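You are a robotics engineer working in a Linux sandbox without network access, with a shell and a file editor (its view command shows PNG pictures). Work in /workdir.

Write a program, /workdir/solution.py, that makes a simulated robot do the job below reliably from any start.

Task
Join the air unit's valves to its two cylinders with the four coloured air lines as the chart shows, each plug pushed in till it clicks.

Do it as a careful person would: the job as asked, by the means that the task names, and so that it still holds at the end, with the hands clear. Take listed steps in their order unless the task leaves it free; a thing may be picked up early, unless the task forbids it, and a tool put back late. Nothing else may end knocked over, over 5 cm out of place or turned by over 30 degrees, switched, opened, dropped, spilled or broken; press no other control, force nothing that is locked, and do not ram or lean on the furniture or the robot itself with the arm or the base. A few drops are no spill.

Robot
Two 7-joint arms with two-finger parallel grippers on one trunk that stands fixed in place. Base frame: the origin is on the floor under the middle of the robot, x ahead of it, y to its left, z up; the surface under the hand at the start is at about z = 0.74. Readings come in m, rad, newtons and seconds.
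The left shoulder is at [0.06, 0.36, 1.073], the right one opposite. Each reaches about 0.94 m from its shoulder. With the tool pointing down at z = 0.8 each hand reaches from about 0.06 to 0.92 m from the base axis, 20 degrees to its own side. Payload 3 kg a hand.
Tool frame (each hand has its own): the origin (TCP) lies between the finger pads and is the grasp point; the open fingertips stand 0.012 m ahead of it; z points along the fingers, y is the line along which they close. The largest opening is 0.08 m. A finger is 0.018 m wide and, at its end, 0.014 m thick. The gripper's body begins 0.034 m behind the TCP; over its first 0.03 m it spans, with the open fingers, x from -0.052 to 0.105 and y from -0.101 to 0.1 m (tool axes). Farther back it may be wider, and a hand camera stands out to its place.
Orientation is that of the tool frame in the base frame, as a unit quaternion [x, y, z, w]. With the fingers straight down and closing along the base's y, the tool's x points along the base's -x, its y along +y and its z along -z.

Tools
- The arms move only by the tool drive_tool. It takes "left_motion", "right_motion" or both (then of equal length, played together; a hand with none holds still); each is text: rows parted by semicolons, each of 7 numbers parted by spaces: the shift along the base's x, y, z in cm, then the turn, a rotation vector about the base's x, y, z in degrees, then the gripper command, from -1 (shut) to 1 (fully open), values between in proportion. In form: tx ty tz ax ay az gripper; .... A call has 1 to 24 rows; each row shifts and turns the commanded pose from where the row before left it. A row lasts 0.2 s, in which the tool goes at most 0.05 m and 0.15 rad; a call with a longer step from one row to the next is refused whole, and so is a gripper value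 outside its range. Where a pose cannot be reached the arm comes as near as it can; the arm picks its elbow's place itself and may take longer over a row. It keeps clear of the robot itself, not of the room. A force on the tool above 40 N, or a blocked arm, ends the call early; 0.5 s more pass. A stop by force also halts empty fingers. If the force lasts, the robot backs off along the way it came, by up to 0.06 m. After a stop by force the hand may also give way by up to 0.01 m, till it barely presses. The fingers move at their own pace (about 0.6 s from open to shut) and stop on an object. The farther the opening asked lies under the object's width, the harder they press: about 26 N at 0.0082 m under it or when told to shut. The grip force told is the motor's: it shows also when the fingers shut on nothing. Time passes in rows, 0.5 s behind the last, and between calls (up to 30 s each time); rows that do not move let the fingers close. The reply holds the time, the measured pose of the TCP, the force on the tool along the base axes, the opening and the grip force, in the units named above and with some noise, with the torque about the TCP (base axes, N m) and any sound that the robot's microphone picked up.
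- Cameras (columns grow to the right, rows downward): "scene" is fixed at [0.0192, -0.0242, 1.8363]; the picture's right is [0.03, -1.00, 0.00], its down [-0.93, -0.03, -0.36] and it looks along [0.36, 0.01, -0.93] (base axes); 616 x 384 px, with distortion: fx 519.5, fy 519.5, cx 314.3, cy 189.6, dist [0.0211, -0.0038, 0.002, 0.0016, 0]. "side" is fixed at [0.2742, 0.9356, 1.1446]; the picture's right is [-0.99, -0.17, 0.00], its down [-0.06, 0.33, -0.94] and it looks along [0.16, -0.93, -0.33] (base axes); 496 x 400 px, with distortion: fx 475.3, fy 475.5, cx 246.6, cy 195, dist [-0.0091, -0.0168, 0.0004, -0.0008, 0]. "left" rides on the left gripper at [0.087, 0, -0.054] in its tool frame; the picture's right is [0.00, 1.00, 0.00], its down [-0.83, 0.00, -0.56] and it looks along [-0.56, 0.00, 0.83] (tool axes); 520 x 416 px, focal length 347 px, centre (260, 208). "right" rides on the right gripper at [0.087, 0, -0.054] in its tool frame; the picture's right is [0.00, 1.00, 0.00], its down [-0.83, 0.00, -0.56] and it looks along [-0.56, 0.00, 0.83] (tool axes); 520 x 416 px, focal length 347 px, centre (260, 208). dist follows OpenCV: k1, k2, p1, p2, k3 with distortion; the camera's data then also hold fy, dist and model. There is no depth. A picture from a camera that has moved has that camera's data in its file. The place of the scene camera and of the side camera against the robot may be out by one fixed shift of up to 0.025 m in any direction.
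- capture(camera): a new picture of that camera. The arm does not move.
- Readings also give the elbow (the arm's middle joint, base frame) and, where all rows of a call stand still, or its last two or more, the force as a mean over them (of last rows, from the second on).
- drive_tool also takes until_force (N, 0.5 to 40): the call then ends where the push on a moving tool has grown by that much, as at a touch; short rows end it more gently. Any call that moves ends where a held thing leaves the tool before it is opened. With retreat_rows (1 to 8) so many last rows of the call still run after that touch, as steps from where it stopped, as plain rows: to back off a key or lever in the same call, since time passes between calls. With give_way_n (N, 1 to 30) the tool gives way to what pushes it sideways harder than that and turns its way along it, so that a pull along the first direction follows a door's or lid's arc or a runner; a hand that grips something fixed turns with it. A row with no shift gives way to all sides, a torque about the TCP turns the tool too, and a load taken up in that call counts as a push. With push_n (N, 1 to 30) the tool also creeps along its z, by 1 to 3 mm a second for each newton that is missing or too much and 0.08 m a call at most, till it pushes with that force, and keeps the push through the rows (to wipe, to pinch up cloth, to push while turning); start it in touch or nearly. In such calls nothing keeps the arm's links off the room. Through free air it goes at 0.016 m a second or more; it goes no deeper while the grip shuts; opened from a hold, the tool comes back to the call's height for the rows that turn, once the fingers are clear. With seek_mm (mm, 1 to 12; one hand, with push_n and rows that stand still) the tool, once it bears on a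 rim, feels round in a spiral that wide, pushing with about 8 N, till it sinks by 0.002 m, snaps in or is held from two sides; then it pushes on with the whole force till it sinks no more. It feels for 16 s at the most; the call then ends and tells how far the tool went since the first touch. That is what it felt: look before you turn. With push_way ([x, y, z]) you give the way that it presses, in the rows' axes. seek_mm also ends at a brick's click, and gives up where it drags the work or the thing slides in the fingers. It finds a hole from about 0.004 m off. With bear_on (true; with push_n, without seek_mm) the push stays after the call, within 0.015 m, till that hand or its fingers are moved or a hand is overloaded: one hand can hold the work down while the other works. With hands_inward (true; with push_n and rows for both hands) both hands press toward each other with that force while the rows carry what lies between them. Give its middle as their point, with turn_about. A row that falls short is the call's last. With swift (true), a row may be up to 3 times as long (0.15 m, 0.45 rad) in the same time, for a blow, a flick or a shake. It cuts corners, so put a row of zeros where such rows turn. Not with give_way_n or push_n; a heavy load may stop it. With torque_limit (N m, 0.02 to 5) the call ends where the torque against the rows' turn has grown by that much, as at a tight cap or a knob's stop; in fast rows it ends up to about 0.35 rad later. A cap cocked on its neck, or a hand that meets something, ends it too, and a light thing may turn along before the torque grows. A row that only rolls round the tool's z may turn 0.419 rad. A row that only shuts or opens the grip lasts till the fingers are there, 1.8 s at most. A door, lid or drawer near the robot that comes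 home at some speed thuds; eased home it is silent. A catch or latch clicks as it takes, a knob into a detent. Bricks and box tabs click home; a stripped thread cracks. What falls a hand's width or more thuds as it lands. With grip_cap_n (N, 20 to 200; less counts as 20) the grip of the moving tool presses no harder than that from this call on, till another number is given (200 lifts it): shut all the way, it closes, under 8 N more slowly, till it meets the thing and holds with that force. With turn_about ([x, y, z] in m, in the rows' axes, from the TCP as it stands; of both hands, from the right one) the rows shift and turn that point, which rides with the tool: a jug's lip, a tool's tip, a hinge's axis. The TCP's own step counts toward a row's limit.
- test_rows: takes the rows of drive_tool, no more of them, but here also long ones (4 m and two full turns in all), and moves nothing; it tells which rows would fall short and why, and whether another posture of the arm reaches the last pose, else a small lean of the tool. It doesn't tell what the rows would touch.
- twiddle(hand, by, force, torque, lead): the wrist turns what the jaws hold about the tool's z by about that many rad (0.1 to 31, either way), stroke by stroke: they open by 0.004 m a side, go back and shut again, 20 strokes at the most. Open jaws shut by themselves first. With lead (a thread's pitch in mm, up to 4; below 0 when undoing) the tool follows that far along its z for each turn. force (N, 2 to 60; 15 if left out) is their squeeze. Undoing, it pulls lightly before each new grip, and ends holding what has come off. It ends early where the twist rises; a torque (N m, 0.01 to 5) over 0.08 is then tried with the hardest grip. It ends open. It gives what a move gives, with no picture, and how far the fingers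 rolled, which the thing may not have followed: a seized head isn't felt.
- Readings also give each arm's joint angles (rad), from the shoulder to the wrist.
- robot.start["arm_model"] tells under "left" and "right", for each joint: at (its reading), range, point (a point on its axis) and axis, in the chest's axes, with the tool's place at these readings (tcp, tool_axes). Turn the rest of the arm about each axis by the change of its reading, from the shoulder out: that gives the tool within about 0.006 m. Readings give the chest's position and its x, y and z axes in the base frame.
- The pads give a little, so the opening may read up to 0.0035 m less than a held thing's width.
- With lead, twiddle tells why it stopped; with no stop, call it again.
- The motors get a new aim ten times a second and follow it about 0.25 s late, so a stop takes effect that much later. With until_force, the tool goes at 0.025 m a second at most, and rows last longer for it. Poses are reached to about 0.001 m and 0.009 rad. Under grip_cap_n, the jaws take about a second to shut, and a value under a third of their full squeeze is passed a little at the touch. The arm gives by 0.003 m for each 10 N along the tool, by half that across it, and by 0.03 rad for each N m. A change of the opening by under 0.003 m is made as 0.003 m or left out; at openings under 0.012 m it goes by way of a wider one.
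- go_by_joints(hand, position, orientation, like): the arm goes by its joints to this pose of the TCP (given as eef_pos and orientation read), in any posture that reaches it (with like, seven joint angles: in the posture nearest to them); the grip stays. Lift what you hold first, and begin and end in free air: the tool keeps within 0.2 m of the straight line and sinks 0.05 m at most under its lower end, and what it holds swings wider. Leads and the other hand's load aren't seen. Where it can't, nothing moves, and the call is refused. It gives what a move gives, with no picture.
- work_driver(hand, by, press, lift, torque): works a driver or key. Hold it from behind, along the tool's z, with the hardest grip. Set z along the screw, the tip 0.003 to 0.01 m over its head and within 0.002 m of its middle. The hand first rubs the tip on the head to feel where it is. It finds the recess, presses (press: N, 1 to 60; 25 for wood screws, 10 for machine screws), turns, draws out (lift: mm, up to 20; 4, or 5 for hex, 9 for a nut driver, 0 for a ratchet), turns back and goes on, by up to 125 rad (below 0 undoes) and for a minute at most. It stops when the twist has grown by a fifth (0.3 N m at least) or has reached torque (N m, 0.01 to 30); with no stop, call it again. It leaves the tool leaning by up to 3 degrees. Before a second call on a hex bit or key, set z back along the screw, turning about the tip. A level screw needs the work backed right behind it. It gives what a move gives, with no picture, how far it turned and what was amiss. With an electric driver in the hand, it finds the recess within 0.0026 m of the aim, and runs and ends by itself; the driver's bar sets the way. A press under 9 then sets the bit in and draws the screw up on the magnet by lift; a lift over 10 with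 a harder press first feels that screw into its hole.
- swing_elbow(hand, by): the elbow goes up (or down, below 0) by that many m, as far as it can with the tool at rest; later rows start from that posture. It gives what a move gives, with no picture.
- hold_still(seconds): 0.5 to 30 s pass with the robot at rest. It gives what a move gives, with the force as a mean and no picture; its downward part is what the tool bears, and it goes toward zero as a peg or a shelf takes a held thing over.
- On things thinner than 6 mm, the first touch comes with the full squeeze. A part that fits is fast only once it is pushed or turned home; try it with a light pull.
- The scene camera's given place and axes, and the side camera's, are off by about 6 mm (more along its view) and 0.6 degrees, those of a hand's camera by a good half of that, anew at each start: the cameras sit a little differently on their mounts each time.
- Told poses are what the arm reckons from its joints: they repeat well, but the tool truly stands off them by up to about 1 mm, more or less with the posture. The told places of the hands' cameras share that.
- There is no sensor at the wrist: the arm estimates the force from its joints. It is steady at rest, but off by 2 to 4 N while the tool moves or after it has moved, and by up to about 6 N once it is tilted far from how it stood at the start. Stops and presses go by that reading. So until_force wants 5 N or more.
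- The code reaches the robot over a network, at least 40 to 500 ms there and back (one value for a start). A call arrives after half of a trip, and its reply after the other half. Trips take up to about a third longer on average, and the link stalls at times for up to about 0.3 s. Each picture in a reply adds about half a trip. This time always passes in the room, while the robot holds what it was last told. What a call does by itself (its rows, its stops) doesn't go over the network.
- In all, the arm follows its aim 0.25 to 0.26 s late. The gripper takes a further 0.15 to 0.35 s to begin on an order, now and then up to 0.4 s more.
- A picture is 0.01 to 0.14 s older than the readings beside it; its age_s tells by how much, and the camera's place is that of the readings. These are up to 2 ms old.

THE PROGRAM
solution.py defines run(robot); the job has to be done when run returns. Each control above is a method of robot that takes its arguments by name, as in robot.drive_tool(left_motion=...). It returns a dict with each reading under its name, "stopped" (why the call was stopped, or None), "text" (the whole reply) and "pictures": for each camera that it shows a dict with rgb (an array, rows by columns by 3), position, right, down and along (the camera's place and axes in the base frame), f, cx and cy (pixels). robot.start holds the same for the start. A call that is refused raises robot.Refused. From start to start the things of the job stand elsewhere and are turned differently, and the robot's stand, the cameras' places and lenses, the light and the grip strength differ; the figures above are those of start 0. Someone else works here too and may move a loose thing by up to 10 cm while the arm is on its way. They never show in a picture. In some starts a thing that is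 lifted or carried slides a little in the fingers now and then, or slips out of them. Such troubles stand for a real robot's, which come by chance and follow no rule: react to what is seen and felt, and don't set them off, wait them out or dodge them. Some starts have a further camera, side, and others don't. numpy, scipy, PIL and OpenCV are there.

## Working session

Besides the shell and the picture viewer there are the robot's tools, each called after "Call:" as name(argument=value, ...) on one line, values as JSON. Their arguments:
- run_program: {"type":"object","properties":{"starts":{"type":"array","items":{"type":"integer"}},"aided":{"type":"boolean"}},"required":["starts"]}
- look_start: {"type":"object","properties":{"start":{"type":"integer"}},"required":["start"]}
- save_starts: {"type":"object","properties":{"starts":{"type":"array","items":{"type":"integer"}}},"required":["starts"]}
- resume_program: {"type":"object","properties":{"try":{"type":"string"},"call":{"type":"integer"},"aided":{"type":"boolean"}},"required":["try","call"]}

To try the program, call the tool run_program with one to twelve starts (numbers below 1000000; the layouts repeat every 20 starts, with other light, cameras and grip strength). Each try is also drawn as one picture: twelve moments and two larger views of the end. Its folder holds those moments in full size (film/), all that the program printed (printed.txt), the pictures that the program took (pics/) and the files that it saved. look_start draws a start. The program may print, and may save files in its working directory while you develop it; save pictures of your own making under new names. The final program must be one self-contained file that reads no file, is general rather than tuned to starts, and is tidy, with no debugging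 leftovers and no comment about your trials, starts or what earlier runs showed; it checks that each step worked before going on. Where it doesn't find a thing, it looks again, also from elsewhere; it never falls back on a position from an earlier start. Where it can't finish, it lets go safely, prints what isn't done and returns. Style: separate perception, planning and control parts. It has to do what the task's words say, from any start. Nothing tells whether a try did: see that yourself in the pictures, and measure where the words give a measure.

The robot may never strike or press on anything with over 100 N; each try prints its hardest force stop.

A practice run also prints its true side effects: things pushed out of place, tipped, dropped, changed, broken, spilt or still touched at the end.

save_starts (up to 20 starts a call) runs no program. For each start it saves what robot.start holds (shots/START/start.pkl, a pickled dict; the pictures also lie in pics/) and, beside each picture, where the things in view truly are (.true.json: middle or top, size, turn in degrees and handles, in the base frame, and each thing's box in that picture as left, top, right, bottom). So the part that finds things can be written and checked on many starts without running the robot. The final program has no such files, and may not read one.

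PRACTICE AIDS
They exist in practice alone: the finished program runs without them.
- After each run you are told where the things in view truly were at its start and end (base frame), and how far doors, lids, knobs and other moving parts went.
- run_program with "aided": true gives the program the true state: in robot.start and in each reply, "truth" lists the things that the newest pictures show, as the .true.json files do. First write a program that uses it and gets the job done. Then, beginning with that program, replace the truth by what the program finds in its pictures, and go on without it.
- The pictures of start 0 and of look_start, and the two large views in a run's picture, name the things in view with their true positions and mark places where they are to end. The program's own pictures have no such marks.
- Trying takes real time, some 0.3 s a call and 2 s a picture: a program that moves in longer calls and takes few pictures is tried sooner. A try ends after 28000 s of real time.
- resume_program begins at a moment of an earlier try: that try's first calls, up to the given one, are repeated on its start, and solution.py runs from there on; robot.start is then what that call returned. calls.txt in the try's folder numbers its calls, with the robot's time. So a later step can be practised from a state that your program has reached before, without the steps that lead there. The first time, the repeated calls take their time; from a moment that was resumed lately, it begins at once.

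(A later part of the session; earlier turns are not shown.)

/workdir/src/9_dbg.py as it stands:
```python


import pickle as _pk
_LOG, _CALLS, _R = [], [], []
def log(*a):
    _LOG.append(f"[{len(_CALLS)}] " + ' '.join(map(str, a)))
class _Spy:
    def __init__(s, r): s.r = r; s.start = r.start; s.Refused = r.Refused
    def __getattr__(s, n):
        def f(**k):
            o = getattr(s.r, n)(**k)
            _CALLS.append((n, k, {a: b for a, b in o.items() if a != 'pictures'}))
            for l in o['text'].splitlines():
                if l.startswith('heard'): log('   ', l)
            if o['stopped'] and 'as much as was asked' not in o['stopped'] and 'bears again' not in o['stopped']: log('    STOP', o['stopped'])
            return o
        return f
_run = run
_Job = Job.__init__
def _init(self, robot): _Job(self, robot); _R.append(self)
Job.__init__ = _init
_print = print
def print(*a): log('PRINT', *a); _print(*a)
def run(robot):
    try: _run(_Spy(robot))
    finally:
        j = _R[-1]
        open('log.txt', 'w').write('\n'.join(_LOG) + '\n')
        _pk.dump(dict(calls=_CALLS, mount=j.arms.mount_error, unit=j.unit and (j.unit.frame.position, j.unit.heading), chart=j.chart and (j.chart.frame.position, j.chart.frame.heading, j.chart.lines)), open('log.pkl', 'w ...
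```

View /workdir/v/a.png

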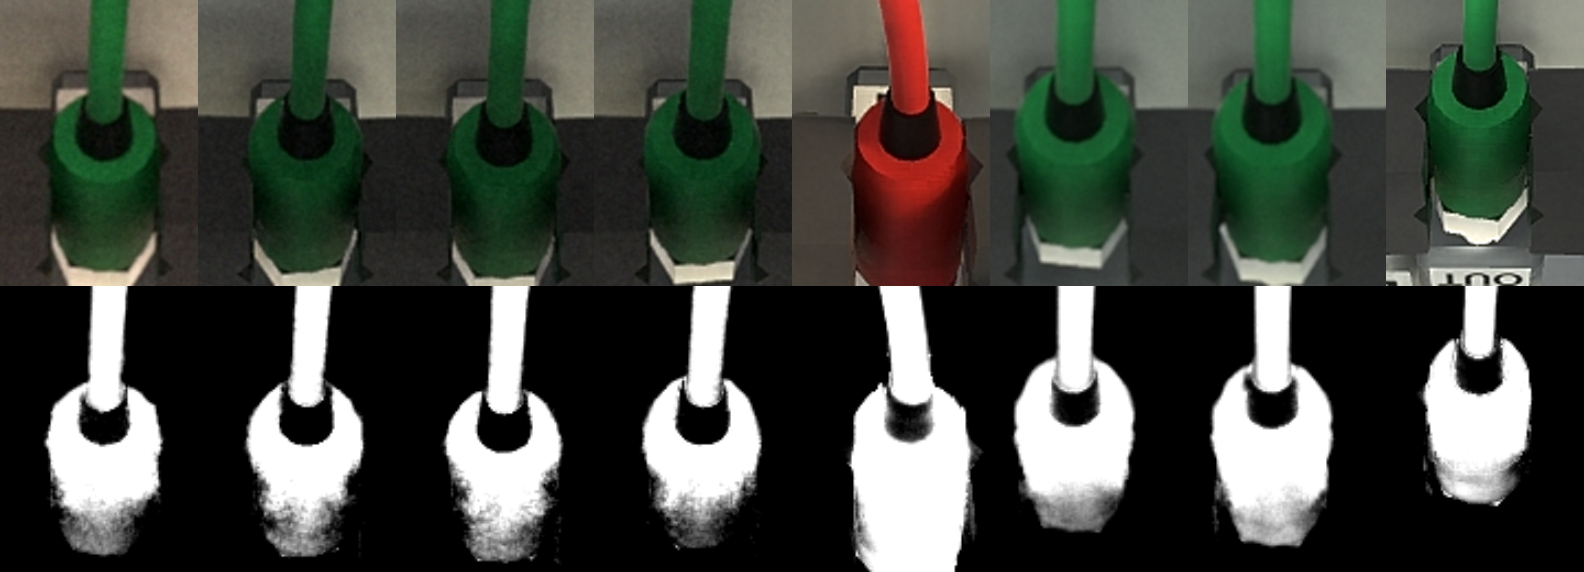

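```bash
cd /workdir && ls && cat build.sh && wc -l src/*.py && cat src/0_head.py src/1_see.py
```

```text
__pycache__
base.py
build.sh
dev.py
exp1.py
exp2.py
exp3.py
exp4.py
exp5.py
expA.py
expB.py
fing.py
geo.py
lay.py
m1.py
mont.py
padfit.py
pics
rep.py
runs
shots
show.py
solution.py
src
st1.py
start0
t1.py
t10.py
t11.py
t12.py
t13.py
t14.py
t15.py
t16.py
t2.py
t3.py
t4.py
t5.py
t6.py
t7.py
t8.py
t9.py
tr.py
v
#!/bin/bash
# build.sh dbg | final
cd /workdir
if [ "$1" = final ]; then cat src/[0-4]_*.py | grep -v -E '^\s*log\(' > solution.py; else cat src/[0-4]_*.py src/9_dbg.py > solution.py; fi
python3 -m py_compile solution.py && wc -l solution.py
  133 src/0_head.py
  477 src/1_see.py
  244 src/2_plan.py
   94 src/3_act.py
  266 src/4_job.py
   29 src/9_dbg.py
 1243 total
"""Joins the air unit's valves to its cylinders with the four coloured air lines, as the chart shows.

Lengths are in metres and angles in radians, in the base frame unless a name says otherwise.
"""
from collections import Counter
from dataclasses import dataclass, replace
from itertools import product

import cv2
import numpy as np
from scipy.ndimage import map_coordinates, maximum_filter
from scipy.optimize import least_squares, minimize
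from scipy.spatial.transform import Rotation

HANDS = ("left", "right")
SIDES = {"left": 1, "right": -1}
UP = np.array([0.0, 0.0, 1.0])
NOMINAL_TABLE = 0.74
HUES = {"red": 2.0, "yellow": 46.0, "green": 138.0, "blue": 213.0}

# The unit's ports from left to right, and their places along its front.
PORT_NAMES = ("CLAMP IN", "CLAMP OUT", "1A", "1B", "2A", "2B", "LIFT OUT", "LIFT IN")
PORT_OFFSETS = np.array([0.196, 0.128, 0.057, 0.019, -0.019, -0.057, -0.128, -0.196])
PORT_HEIGHT = 0.042
VALVE_PORTS = (2, 3, 4, 5)

# The chart draws the same row of ports as coloured dots. Its sheet leans back; the outline is
# given from the point on the table under the middle of that row.
CHART_DOTS = 0.87 * PORT_OFFSETS
CHART_DOT_HEIGHT = 0.166
CHART_SHEET = np.array([[-0.09, -0.212, 0.0], [-0.09, 0.212, 0.0], [0.064, 0.212, 0.27], [0.064, -0.212, 0.27]])

# A plug's parts as (place along its axis, radius), counted from the middle of its coloured body.
PLUG_RADIUS, PLUG_TAIL, PLUG_SHOULDER = 0.007, -0.017, 0.017
PLUG_SLEEVE = ((PLUG_TAIL, 0.0025), (-0.011, 0.0033))
PLUG_BODY = ((-0.011, 0.006), (-0.009, PLUG_RADIUS), (0.011, PLUG_RADIUS))
PLUG_NUT = ((0.011, 0.0073), (PLUG_SHOULDER, 0.0073))
TUBE_RADIUS = 0.002
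TUBE_LENGTH = 0.29


def direction(heading, pitch=0.0):
    return np.array([np.cos(heading) * np.cos(pitch), np.sin(heading) * np.cos(pitch), np.sin(pitch)])


def wrapped(angle):
    return (angle + np.pi) % (2 * np.pi) - np.pi


def grid(*axes):
    return np.stack(np.meshgrid(*axes, indexing="ij"), axis=-1).reshape(-1, len(axes))


@dataclass(frozen=True)
class Pose:
    """A frame: its origin, and its axes as the columns of a matrix."""
    position: np.ndarray
    axes: np.ndarray

    def to_base(self, points):
        return self.position + np.asarray(points) @ self.axes.T

    def to_local(self, points):
        return (np.asarray(points) - self.position) @ self.axes

    def shifted(self, shift):
        return Pose(self.position + shift, self.axes)

    @property
    def heading(self):
        """The way the frame faces, taken from its y axis, which points to its left."""
        return np.arctan2(-self.axes[0, 1], self.axes[1, 1])


def upright_pose(position, heading):
    return Pose(np.asarray(position, float), Rotation.from_euler("z", heading).as_matrix())


def tool_pose(position, heading, lean=0.0):
    """Fingers down with the camera behind them; lean tips the fingers forward."""
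    turn = Rotation.from_euler("ZY", [heading, -lean]).as_matrix()
    return Pose(np.asarray(position, float), turn @ np.diag([-1.0, 1.0, -1.0]))


@dataclass(frozen=True)
class Unit:
    """The air unit. Its frame lies on the table under the middle of the port faces, x into the ports."""
    frame: Pose

    @property
    def table(self):
        return self.frame.position[2]

    @property
    def heading(self):
        return self.frame.heading

    def port(self, index):
        return self.frame.to_base([0.0, PORT_OFFSETS[index], PORT_HEIGHT])


@dataclass(frozen=True)
class Chart:
    """Where the chart stands, and for each colour the (valve port, cylinder port) that it asks for."""
    frame: Pose
    lines: dict


@dataclass(frozen=True)
class Plug:
    """A plug: the middle of its coloured body, and the way its stem points."""
    colour: str
    centre: np.ndarray
    heading: float
    pitch: float = 0.0

    @property
    def axis(self):
        return direction(self.heading, self.pitch)


@dataclass(frozen=True)
class LooseEnd:
    """A plug on the table, the view that shows it, and the tube as far as it could be followed.

    curl tells to which side of the plug the line bends, from 1 (left) to -1 (right).
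    """
    plug: Plug
    view: "View"
    tube: np.ndarray
    curl: float


# ======================================================================================
# Perception
# ======================================================================================

def white_balanced(rgb):
    """The picture scaled so that its prevailing colour, that of the grey table, is neutral."""
    image = rgb.astype(np.float32) + 4
    pixels = image[::4, ::4].reshape(-1, 3)
    pixels = pixels[(pixels.max(1) < 245) & (pixels.min(1) > 45)]
    if len(pixels) < 200:
        return image / 255
    shares = pixels / pixels.mean(1, keepdims=True)
    off = np.abs(shares - np.median(shares, axis=0)).max(1)
    cast = np.median(shares[off <= max(0.08, np.median(off))], axis=0)
    return image / cast / 255


def sample(image, pixels):
    return map_coordinates(image, [pixels[..., 1], pixels[..., 0]], order=1, mode="nearest")


def ramp(value, low, high):
    return np.clip((value - low) / (high - low), 0, 1)


class View:
    """A picture of a hand's camera. mount_error: that camera's true shift in tool axes, and its roll."""

    def __init__(self, picture, tool, opening, mount_error):
        self.tool, self.opening = tool, opening
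        self.position = np.array(picture["position"]) + tool.axes @ mount_error[:3]
        roll = Rotation.from_euler("z", mount_error[3]).as_matrix()
        self.axes = roll @ np.array([picture["right"], picture["down"], picture["along"]])
        self.focal, self.middle = picture["f"], np.array([picture["cx"], picture["cy"]], float)
        self.rgb = white_balanced(picture["rgb"])
        self.grey = self.rgb.mean(2)
        self.hsv = cv2.cvtColor(self.rgb, cv2.COLOR_RGB2HSV)
        self.clear = self._not_fingers()
        self._tints = {}

    def project(self, points):
        seen = (np.asarray(points) - self.position) @ self.axes.T
        return self.middle + self.focal * seen[..., :2] / np.maximum(seen[..., 2:], 1e-3)

    def rays(self, pixels):
        flat = (np.asarray(pixels, float) - self.middle) / self.focal
        return flat @ self.axes[:2] + self.axes[2]

    def at_height(self, pixels, height):
        rays = self.rays(pixels)
        return self.position + rays * (height - self.position[2]) / np.minimum(rays[..., 2:], -1e-3)

    def shows(self, points):
        return sample(self.clear, self.project(points)) > 0.99

    def pixels_per_metre(self, point):
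        return self.focal / max((point - self.position) @ self.axes[2], 1e-3)

    def tint(self, colour):
        """How surely each pixel has that colour, from 0 to 1."""
        if colour not in self._tints:
            hue, saturation, value = cv2.split(self.hsv)
            off = np.abs((hue - HUES[colour] + 180) % 360 - 180)
            width = {"red": 18, "yellow": 13, "green": 35, "blue": 22}[colour]
            tint = ramp(off, width + 4, width - 4) * ramp(saturation, 0.25, 0.55) * ramp(value, 0.07, 0.13)
            self._tints[colour] = tint.astype(np.float32)
        return self._tints[colour]

    def _not_fingers(self):
        clear = np.zeros(self.grey.shape, np.float32)
        clear[1:-1, 1:-1] = 1
        tip = grid([-0.0095, 0.0095], [0.0, 0.016], [-0.006, 0.0125])
        link = np.vstack([grid([-0.0105, 0.0105], [0.007, 0.018], [-0.005]),
                          grid([-0.012, 0.012], [0.016, 0.032], [-0.034])])
        for side in (-1, 1):
            for part in (tip, link):
                corners = self.tool.to_base((part + [0, self.opening / 2, 0]) * [1, side, 1])
                cv2.fillConvexPoly(clear, cv2.convexHull(np.rint(self.project(corners)).astype(np.int32)), 0)
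        return clear


def blobs(mask):
    """Middles and areas of the patches of a mask."""
    _, _, stats, middles = cv2.connectedComponentsWithStats(mask.astype(np.uint8))
    return middles[1:], stats[1:, cv2.CC_STAT_AREA]


# ---- The hand camera's own place ------------------------------------------------------

def pad_outline(opening):
    """Points on the edges of both dark finger pads in tool axes, each with a point just outside."""
    edges_mm = (((8.55, 2.0, 10.3), (8.55, 8.0, 10.3), (0, 0, 1), 8),
                ((8.55, 9.5, 10.0), (8.55, 9.6, -3.0), (0, 1, 0), 12),
                ((6.5, 7.9, -5.6), (-7.0, 7.9, -5.6), (0, 1, 0), 10),
                ((-8.55, 1.5, -5.1), (-8.55, 7.0, -5.1), (-1, 0, 0), 6))
    rows = [(point, np.subtract(end, start), outward)
            for start, end, outward, count in edges_mm for point in np.linspace(start, end, count)]
    points, along, outward = (np.array(column) / 1000 for column in zip(*rows))
    points += [0, opening / 2, 0]
    return tuple(np.vstack([part, part * [1, -1, 1]]) for part in (points, along, outward))


def pad_edges(view):
    """The pads' outline in the base frame, and its outward normals in the picture."""
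    local, along, outward = pad_outline(view.opening)
    points = view.tool.to_base(local)
    told = view.project(points)
    normals = (view.project(view.tool.to_base(local + 0.01 * along)) - told)[:, ::-1] * [1, -1]
    normals /= np.linalg.norm(normals, axis=1, keepdims=True)
    sides = np.sign(((view.project(view.tool.to_base(local + outward)) - told) * normals).sum(1))
    return points, normals * sides[:, None]


def find_mount_error(views):
    """A hand camera's shift and roll off its told place, from the pads in uncorrected views, or None."""
    outlines = [(view, *pad_edges(view)) for view in views]

    def seen(view, points, error):
        pixels = view.project(points - (error[..., :3] @ view.tool.axes.T)[..., None, :])
        return pixels + error[..., None, 3:] * (pixels - view.middle)[..., ::-1] * [-1, 1]

    def contrast(image, pixels, across):
        return sample(image, pixels + across) - sample(image, pixels - across)

    sideways = np.arange(-0.012, 0.0121, 0.0007)
    shifts = grid(sideways, sideways, np.arange(-0.02, 0.0201, 0.002)) @ views[0].axes @ views[0].tool.axes
    errors = np.pad(shifts, ((0, 0), (0, 1)))
    scores = 0
    for view, points, normals in outlines:
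        soft = cv2.GaussianBlur(np.sqrt(view.grey), (0, 0), 1.8)
        scores = scores + np.clip(contrast(soft, seen(view, points, errors), normals), -0.06, 0.06).mean(1)
    error = errors[np.argmax(scores)]
    for reach in (5.0, 2.0):
        edges = []
        for view, points, normals in outlines:
            trials = seen(view, points, error) + np.linspace(-reach, reach, 41)[:, None, None] * normals
            steps = contrast(cv2.GaussianBlur(view.grey, (0, 0), 0.7), trials, 0.6 * normals)
            pixels = trials[steps.argmax(0), np.arange(len(points))]
            found = (steps.max(0) > 0.016) & (pixels[:, 1] < len(view.grey) - 3)
            edges.append((view, points[found], normals[found], pixels[found]))
        if sum(len(edge[1]) for edge in edges) < 20 * len(views):
            return None
        fit = least_squares(lambda e: np.concatenate([((seen(view, points, e) - pixels) * normals).sum(1)
                                                      for view, points, normals, pixels in edges]),
                            error, loss="soft_l1", f_scale=0.5, x_scale=1e-3)
        error = fit.x
    return error if np.median(np.abs(fit.fun)) < 1.3 else None


# ---- The air unit ---------------------------------------------------------------------

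def match_row(points, offsets, tolerance):
    """Lays a row of marks with these leftward offsets on points in a plane.

    Returns (score, middle, heading, index of the nearest point per mark) of the best fit, or None.
    """
    best = None
    gaps = offsets[:, None] - offsets[None, :]
    for left, right in grid(np.arange(len(points)), np.arange(len(points))):
        step = points[left] - points[right]
        length = np.linalg.norm(step)
        if step[1] <= 0.7 * length:
            continue
        for a, b in np.argwhere((np.abs(gaps - length) < tolerance) & (gaps > 0.04)):
            middle = (points[left] + points[right] - (offsets[a] + offsets[b]) * step / length) / 2
            misses = np.linalg.norm((middle + np.outer(offsets, step / length))[:, None] - points, axis=2)
            score = np.clip(1 - (misses.min(1) / tolerance) ** 2, 0, 1).sum()
            if best is None or score > best[0]:
                best = (score, middle, np.arctan2(-step[0], step[1]), misses.argmin(1))
    return best


def port_rings(view):
    """Pixels of the blue patches that have a port ring's size and lie beside brass."""
    middles, areas = blobs(view.tint("blue") * view.clear > 0.4)
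    brass = maximum_filter(view.tint("yellow"), 13)
    scales = np.array([view.pixels_per_metre(p) for p in view.at_height(middles, NOMINAL_TABLE + PORT_HEIGHT)])
    areas = areas / np.maximum(scales, 1) ** 2
    return middles[(areas > 15e-6) & (areas < 300e-6) & (sample(brass, middles) > 0.3)]


def find_unit(views):
    """The unit's rough place from its row of blue port rings, or None."""
    rings = [port_rings(view) for view in views]
    best = None
    for table in NOMINAL_TABLE + np.arange(-0.08, 0.081, 0.004):
        points = np.vstack([view.at_height(pixels, table + PORT_HEIGHT + 0.002) for view, pixels in zip(views, rings)])
        match = match_row(points[:, :2], PORT_OFFSETS, 0.006)
        if match and (best is None or match[0] > best[0]):
            best = (*match[:3], table)
    if best is None or best[0] < 5.2:
        return None
    _, middle, heading, table = best
    return Unit(upright_pose([*middle, table], heading))


def find_port_hole(view, unit, index, reach):
    """The pixel of an empty port's hole, sought within reach of where the unit has it, or None."""
    step, half = 0.00025, 26
    port = unit.port(index)
    span = np.arange(-half - round(reach / step), half + round(reach / step) + 1) * step
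    face = port + span[None, :, None] * unit.frame.axes[:, 1] + span[:, None, None] * UP
    pixels = view.project(face)
    patch = np.dstack([sample(np.ascontiguousarray(view.rgb[..., c]), pixels) for c in range(3)])
    radius = np.hypot(*np.meshgrid(*[np.arange(-half, half + 1) * step] * 2))
    shades = np.array([[0.16, 0.16, 0.17], [0.45, 0.46, 0.5], [0.1, 0.3, 0.55]], np.float32)
    model = shades[np.digitize(radius, [0.0031, 0.0039])]
    sight = (port - view.position) / np.linalg.norm(port - view.position)
    blur = 0.9 / view.pixels_per_metre(port) / step
    model = cv2.GaussianBlur(model, (0, 0), blur, sigmaY=blur / max(np.hypot(*sight[:2]), 0.3))
    scores = cv2.matchTemplate(patch, model, cv2.TM_CCOEFF_NORMED, mask=(radius <= 0.0062).astype(np.float32))
    scores = np.where(np.abs(scores) <= 1, scores, 0)
    row, column = np.unravel_index(scores.argmax(), scores.shape)
    ring = pixels[row:row + 2 * half + 1, column:column + 2 * half + 1][(radius > 0.0048) & (radius < 0.006)]
    if scores.max() < 0.6 or sample(view.clear, ring).min() < 0.99 or sample(view.tint("blue"), ring).mean() < 0.5:
        return None
    return pixels[row + half, column + half]


def refine_unit(unit, views, reach):
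    """Fits the unit to the port holes in close views. Returns it with the ports that agree."""
    holes = [(view, index, find_port_hole(view, unit, index, reach))
             for view in views for index in range(len(PORT_OFFSETS)) if view.shows([unit.port(index)])[0]]
    holes = [hole for hole in holes if hole[2] is not None]

    def moved(change):
        return Unit(upright_pose(unit.frame.position + change[:3], unit.heading + change[3]))

    def misses(change):
        placed = moved(change)
        return np.ravel([view.project(placed.port(index)) - pixel for view, index, pixel in holes])

    if not holes:
        return unit, []
    spread = np.array([1, 1, 1, 5]) * reach / 2
    fit = least_squares(lambda change: np.r_[misses(change), 0.5 * change / spread], np.zeros(4),
                        loss="soft_l1", x_scale=spread)
    errors = np.linalg.norm(misses(fit.x).reshape(-1, 2), axis=1)
    return moved(fit.x), [index for (_, index, _), error in zip(holes, errors) if error < 2.5]


# ---- The chart ------------------------------------------------------------------------

def read_chart(view, table):
    """The chart's place and its four connections, from the colours of its port dots, or None."""
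    points, colours = [], []
    for colour in HUES:
        depth = cv2.distanceTransform((view.tint(colour) * view.clear > 0.3).astype(np.uint8), cv2.DIST_L2, 5)
        depth = cv2.GaussianBlur(depth, (0, 0), 1.0)
        for pixel in blobs((depth == maximum_filter(depth, 13)) & (depth > 1.8))[0]:
            point = view.at_height(pixel, table + CHART_DOT_HEIGHT)
            if 0.0032 < sample(depth, pixel[None])[0] / view.pixels_per_metre(point) < 0.008:
                points.append(point[:2])
                colours.append(colour)
    match = match_row(np.reshape(points, (-1, 2)), CHART_DOTS, 0.007)
    if match is None or match[0] < 7.05:
        return None
    _, middle, heading, dots = match
    lines = {}
    for colour in HUES:
        ports = [port for port, dot in enumerate(dots) if colours[dot] == colour]
        if len(ports) != 2 or (ports[0] in VALVE_PORTS) == (ports[1] in VALVE_PORTS):
            return None
        lines[colour] = tuple(sorted(ports, key=lambda port: port not in VALVE_PORTS))
    return Chart(upright_pose([*middle, table], heading), lines)


# ---- The plugs ------------------------------------------------------------------------

def plug_frame(plug):
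    side = direction(plug.heading + np.pi / 2)
    return Pose(plug.centre, np.column_stack([plug.axis, side, np.cross(plug.axis, side)]))


def plug_part_points(part):
    angles = np.linspace(0, 2 * np.pi, 20, endpoint=False)
    return np.array([[x, radius * np.cos(a), radius * np.sin(a)] for x, radius in part for a in angles])


class PlugPicture:
    """The piece of a view around a plug, against which drawings of that plug are compared."""
    ZOOM = 3
    TUBE = ((-0.023, TUBE_RADIUS), (PLUG_TAIL, TUBE_RADIUS))
    PARTS = [(plug_part_points(part), (part[0][0] + part[-1][0]) / 2, coloured)
             for part, coloured in ((TUBE, 1), (PLUG_SLEEVE, 0), (PLUG_BODY, 1), (PLUG_NUT, 0))]

    def __init__(self, view, plug, between_fingers=False):
        self.view = view
        self.scale = min(1.0, 1600 / view.pixels_per_metre(plug.centre))
        self.size = int(0.064 * view.pixels_per_metre(plug.centre) * self.scale)
        self.corner = view.project(plug.centre) - self.size / 2 / self.scale
        pixels = self.corner + grid(*[np.arange(self.size)] * 2).reshape(self.size, self.size, 2)[..., ::-1] / self.scale
        self.tint = sample(view.tint(plug.colour), pixels)
        self.clear = pixels[..., 1] < len(view.grey) - 1 if between_fingers else sample(view.clear, pixels)

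    def drawing(self, plug):
        """How much of each pixel the plug's coloured parts would cover."""
        frame = plug_frame(plug)
        camera_along = frame.to_local(self.view.position)[0]
        canvas = np.zeros((self.size * self.ZOOM,) * 2, np.uint8)
        for points, _, coloured in sorted(self.PARTS, key=lambda part: -abs(part[1] - camera_along)):
            pixels = ((self.view.project(frame.to_base(points)) - self.corner) * self.scale + 0.5) * self.ZOOM - 0.5
            hull = cv2.convexHull(np.rint(np.clip(pixels, -1e4, 1e4) * 16).astype(np.int32))
            cv2.fillConvexPoly(canvas, hull, 255 * coloured, cv2.LINE_AA, 4)
        return cv2.resize(canvas, (self.size,) * 2, interpolation=cv2.INTER_AREA).astype(np.float32) / 255

    def likeness(self, plug):
        """Overlap of drawing and picture near the plug: 1 where they are the same, 0 where they don't meet."""
        drawn = self.drawing(plug)
        near = np.minimum(4 * cv2.blur(drawn, (self.size // 14 * 2 + 1,) * 2), 1) * self.clear
        return (np.minimum(drawn, self.tint) * near).sum() / ((np.maximum(drawn, self.tint) * near).sum() + 1)


def fit_plug(plug, picture, freedoms):
    """The plug moved to where it best matches the picture, and its likeness there.

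    Each freedom is a typical step: the shift of the centre, then the change of heading and of pitch.
    """
    freedoms = np.array(freedoms)

    def moved(amounts):
        change = amounts @ freedoms
        return Plug(plug.colour, plug.centre + change[:3], wrapped(plug.heading + change[3]), plug.pitch + change[4])

    def unlikeness(amounts):
        return -picture.likeness(moved(amounts))

    amounts = np.zeros(len(freedoms))
    for size in (1.0, -0.4):
        simplex = amounts + size * np.vstack([np.zeros(len(freedoms)), np.eye(len(freedoms))])
        fit = minimize(unlikeness, amounts, method="Nelder-Mead",
                       options={"initial_simplex": simplex, "xatol": 0.05, "fatol": 1e-3})
        amounts = fit.x
    return moved(amounts), -fit.fun


def tail_evidence(view, plug):
    """How clearly a black sleeve and then a thin tube follow behind the plug's body, from 0 to 1."""
    frame = plug_frame(plug)
    sleeve = view.project(frame.to_base(grid(np.linspace(-0.017, -0.011, 7), [-0.001, 0, 0.001], [0.001])))
    body = view.project(frame.to_base(grid([-0.005, 0, 0.005], [-0.002, 0.002], [0.004])))
    value = np.ascontiguousarray(view.hsv[..., 2])
    dark = ramp(np.percentile(sample(value, sleeve), 15) / max(np.median(sample(value, body)), 0.05), 0.9, 0.6)
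    behind = view.project(frame.to_base(grid(np.linspace(-0.036, -0.02, 5), np.linspace(-0.01, 0.01, 21), [0.0])))
    tube = ramp(sample(view.tint(plug.colour), behind).reshape(5, -1).max(1), 0.1, 0.5).mean()
    return (dark + tube) / 2


def hidden_by_chart(view, chart, point):
    outline = view.project(chart.frame.to_base(CHART_SHEET)).astype(np.float32)
    behind = (chart.frame.to_local(point) - CHART_SHEET[0])[0] > 0
    return behind and cv2.pointPolygonTest(outline, tuple(map(float, view.project(point))), False) >= 0


def find_plugs(view, colour, height, chart):
    """The plugs of that colour whose axes lie at about that height, the likeliest first."""
    depth = cv2.distanceTransform((view.tint(colour) * view.clear > 0.5).astype(np.uint8), cv2.DIST_L2, 5)
    depth = cv2.GaussianBlur(depth, (0, 0), 1.0)
    lying_flat = [[0.002, 0, 0, 0, 0], [0, 0.002, 0, 0, 0], [0, 0, 0, 0.2, 0]]
    found = []
    for pixel in blobs((depth == maximum_filter(depth, 7)) & (depth > 2.0))[0]:
        centre = view.at_height(pixel, height)
        radius = sample(depth, pixel[None])[0] / view.pixels_per_metre(centre)
        if not 0.004 < radius < 0.011 or np.linalg.norm(centre - view.position) > 0.8:
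            continue
        if hidden_by_chart(view, chart, centre) or any(np.linalg.norm(centre - p.centre) < 0.009 for _, p in found):
            continue
        guesses = [Plug(colour, centre, heading) for heading in np.linspace(-np.pi, np.pi, 24, endpoint=False)]
        picture = PlugPicture(view, guesses[0])
        guess = max(guesses, key=lambda g: picture.likeness(g) + 0.15 * tail_evidence(view, g))
        if picture.likeness(guess) < 0.45:
            continue
        fits = [fit_plug(g, picture, lying_flat) for g in (guess, replace(guess, heading=guess.heading + np.pi))]
        plug, likeness = max(fits, key=lambda fit: fit[1] + 0.3 * tail_evidence(view, fit[0]))
        evidence = tail_evidence(view, plug)
        whole = view.shows(plug.centre + np.outer([-0.02, 0.012], plug.axis)).all()
        if whole and likeness > 0.65 and evidence > 0.6:
            found.append((likeness + 0.3 * evidence, plug))
    return [plug for _, plug in sorted(found, key=lambda item: -item[0])]


def find_held_plug(view, expected):
    """The plug between the fingers, as it has slid or tipped along the pads; None if it isn't there.

    A slide along the line of sight hardly shows, so only the slide across it is sought.
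    """
    side = direction(expected.heading + np.pi / 2)
    across = np.cross(side, expected.centre - view.position)
    across /= np.linalg.norm(across)
    freedoms = [[*0.0015 * across, 0, 0], [0, 0, 0, 0, 0.1], [*0.0005 * side, 0, 0]]
    guesses = [replace(expected, centre=expected.centre + shift * across, pitch=pitch)
               for shift, pitch in grid(np.arange(-0.006, 0.0061, 0.002), [-0.25, 0, 0.25])]
    picture = PlugPicture(view, expected, between_fingers=True)
    plug, likeness = fit_plug(max(guesses, key=picture.likeness), picture, freedoms)
    return plug if likeness > 0.5 else None


def plug_in_port(unit, port, colour, gap=0.0):
    forward = direction(unit.heading)
    return Plug(colour, unit.port(port) - (PLUG_SHOULDER + gap) * forward, unit.heading)


def find_port_gap(view, unit, port, colour):
    """How far the plug of that colour in that port stands out from fully home; None if none is seen there."""
    home = plug_in_port(unit, port, colour)
    if not view.shows([home.centre])[0]:
        return None
    picture = PlugPicture(view, home)
    guess = max((plug_in_port(unit, port, colour, gap) for gap in np.arange(0, 0.0121, 0.003)), key=picture.likeness)
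    freedoms = [[*0.002 * direction(unit.heading + turn), 0, 0] for turn in (0, np.pi / 2)]
    plug, likeness = fit_plug(guess, picture, freedoms)
    along, across, _ = plug_frame(home).to_local(plug.centre)
    return -along if likeness > 0.55 and abs(across) < 0.005 and -0.014 < along < 0.006 else None


# ---- The tubes ------------------------------------------------------------------------

def trace_tube(view, plug, table):
    """Follows the tube from a lying plug. Returns points along it and how far it has turned to the left."""
    step, bends = 0.007, np.radians(np.arange(-40, 41, 4))
    turns, tint = grid(bends, bends[::2]), view.tint(plug.colour) * view.clear
    point, heading = plug.centre + PLUG_TAIL * plug.axis, plug.heading + np.pi
    points = [point]
    while len(points) * step < TUBE_LENGTH:
        headings = heading + turns[:, :1] + turns[:, 1:] * np.repeat([0, 1, 2], 2)
        ahead = point + np.cumsum(step / 2 * np.stack([np.cos(headings), np.sin(headings), 0 * headings], -1), axis=1)
        ahead[..., 2] = max(table + 0.002, point[2] - 0.001)
        tints = sample(tint, view.project(ahead)).mean(1)
        best = np.argmax(tints - 0.25 * turns[:, 0] ** 2 - 0.15 * np.diff(turns)[:, 0] ** 2)
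        if tints[best] < 0.1:
            break
        point, heading = ahead[best, 1], headings[best, 1]
        points.append(point)
    return np.array(points), heading - plug.heading - np.pi


def lies_under(view, colour, points, other_colour, other_points):
    """Whether the other line is seen on top where the two cross."""
    own, other = (np.linspace(p[:-1], p[1:], 5, endpoint=False).reshape(-1, 3) for p in (points, other_points))
    if not len(own) or not len(other):
        return False
    crossing = view.project(own[np.linalg.norm(own[:, None, :2] - other[:, :2], axis=2).min(1) < 0.0025])
    lead = sample(view.tint(other_colour), crossing) - sample(view.tint(colour), crossing)
    return len(lead) > 0 and lead.max() > 0.3 and lead.mean() > 0


def litter(view, points, plug=None):
    """The share of these points of the table where some line lies, apart from that plug."""
    counted = view.clear.copy()
    if plug:
        body = view.project(plug_frame(plug).to_base(1.2 * plug_part_points(PLUG_BODY)))
        cv2.fillConvexPoly(counted, cv2.convexHull(np.rint(body).astype(np.int32)), 0)
    pixels = view.project(points)
    return float(np.mean(np.max([sample(view.tint(colour), pixels) for colour in HUES], axis=0) * sample(counted, pixels)))


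def find_loose_ends(views, colour, unit, chart, filled_ports):
    """The ends of that line which lie on the table, each from the view that shows it best."""
    sightings = []
    for view in views:
        in_ports = [view.at_height(view.project(plug_in_port(unit, port, colour).centre), unit.table + PLUG_RADIUS)
                    for port in filled_ports]
        sightings += [(view, plug) for plug in find_plugs(view, colour, unit.table + PLUG_RADIUS, chart)
                      if all(np.linalg.norm(plug.centre - point) > 0.015 for point in in_ports)]
    distinct = []
    for view, plug in sorted(sightings, key=lambda s: np.linalg.norm(s[1].centre - s[0].position)):
        if all(view is seen_in or np.linalg.norm(plug.centre - other.centre) > 0.013 for seen_in, other in distinct):
            distinct.append((view, plug))
    ends = []
    for view, plug in distinct:
        tube, turn = trace_tube(view, plug, unit.table)
        offsets = [plug_frame(plug).to_local(other.centre)[1] for _, other in distinct if other is not plug]
        curl = -turn / np.pi if len(tube) >= 30 or not offsets else offsets[0] / 0.03
        ends.append(LooseEnd(plug, view, tube, float(np.clip(curl, -1, 1))))
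    return ends
```

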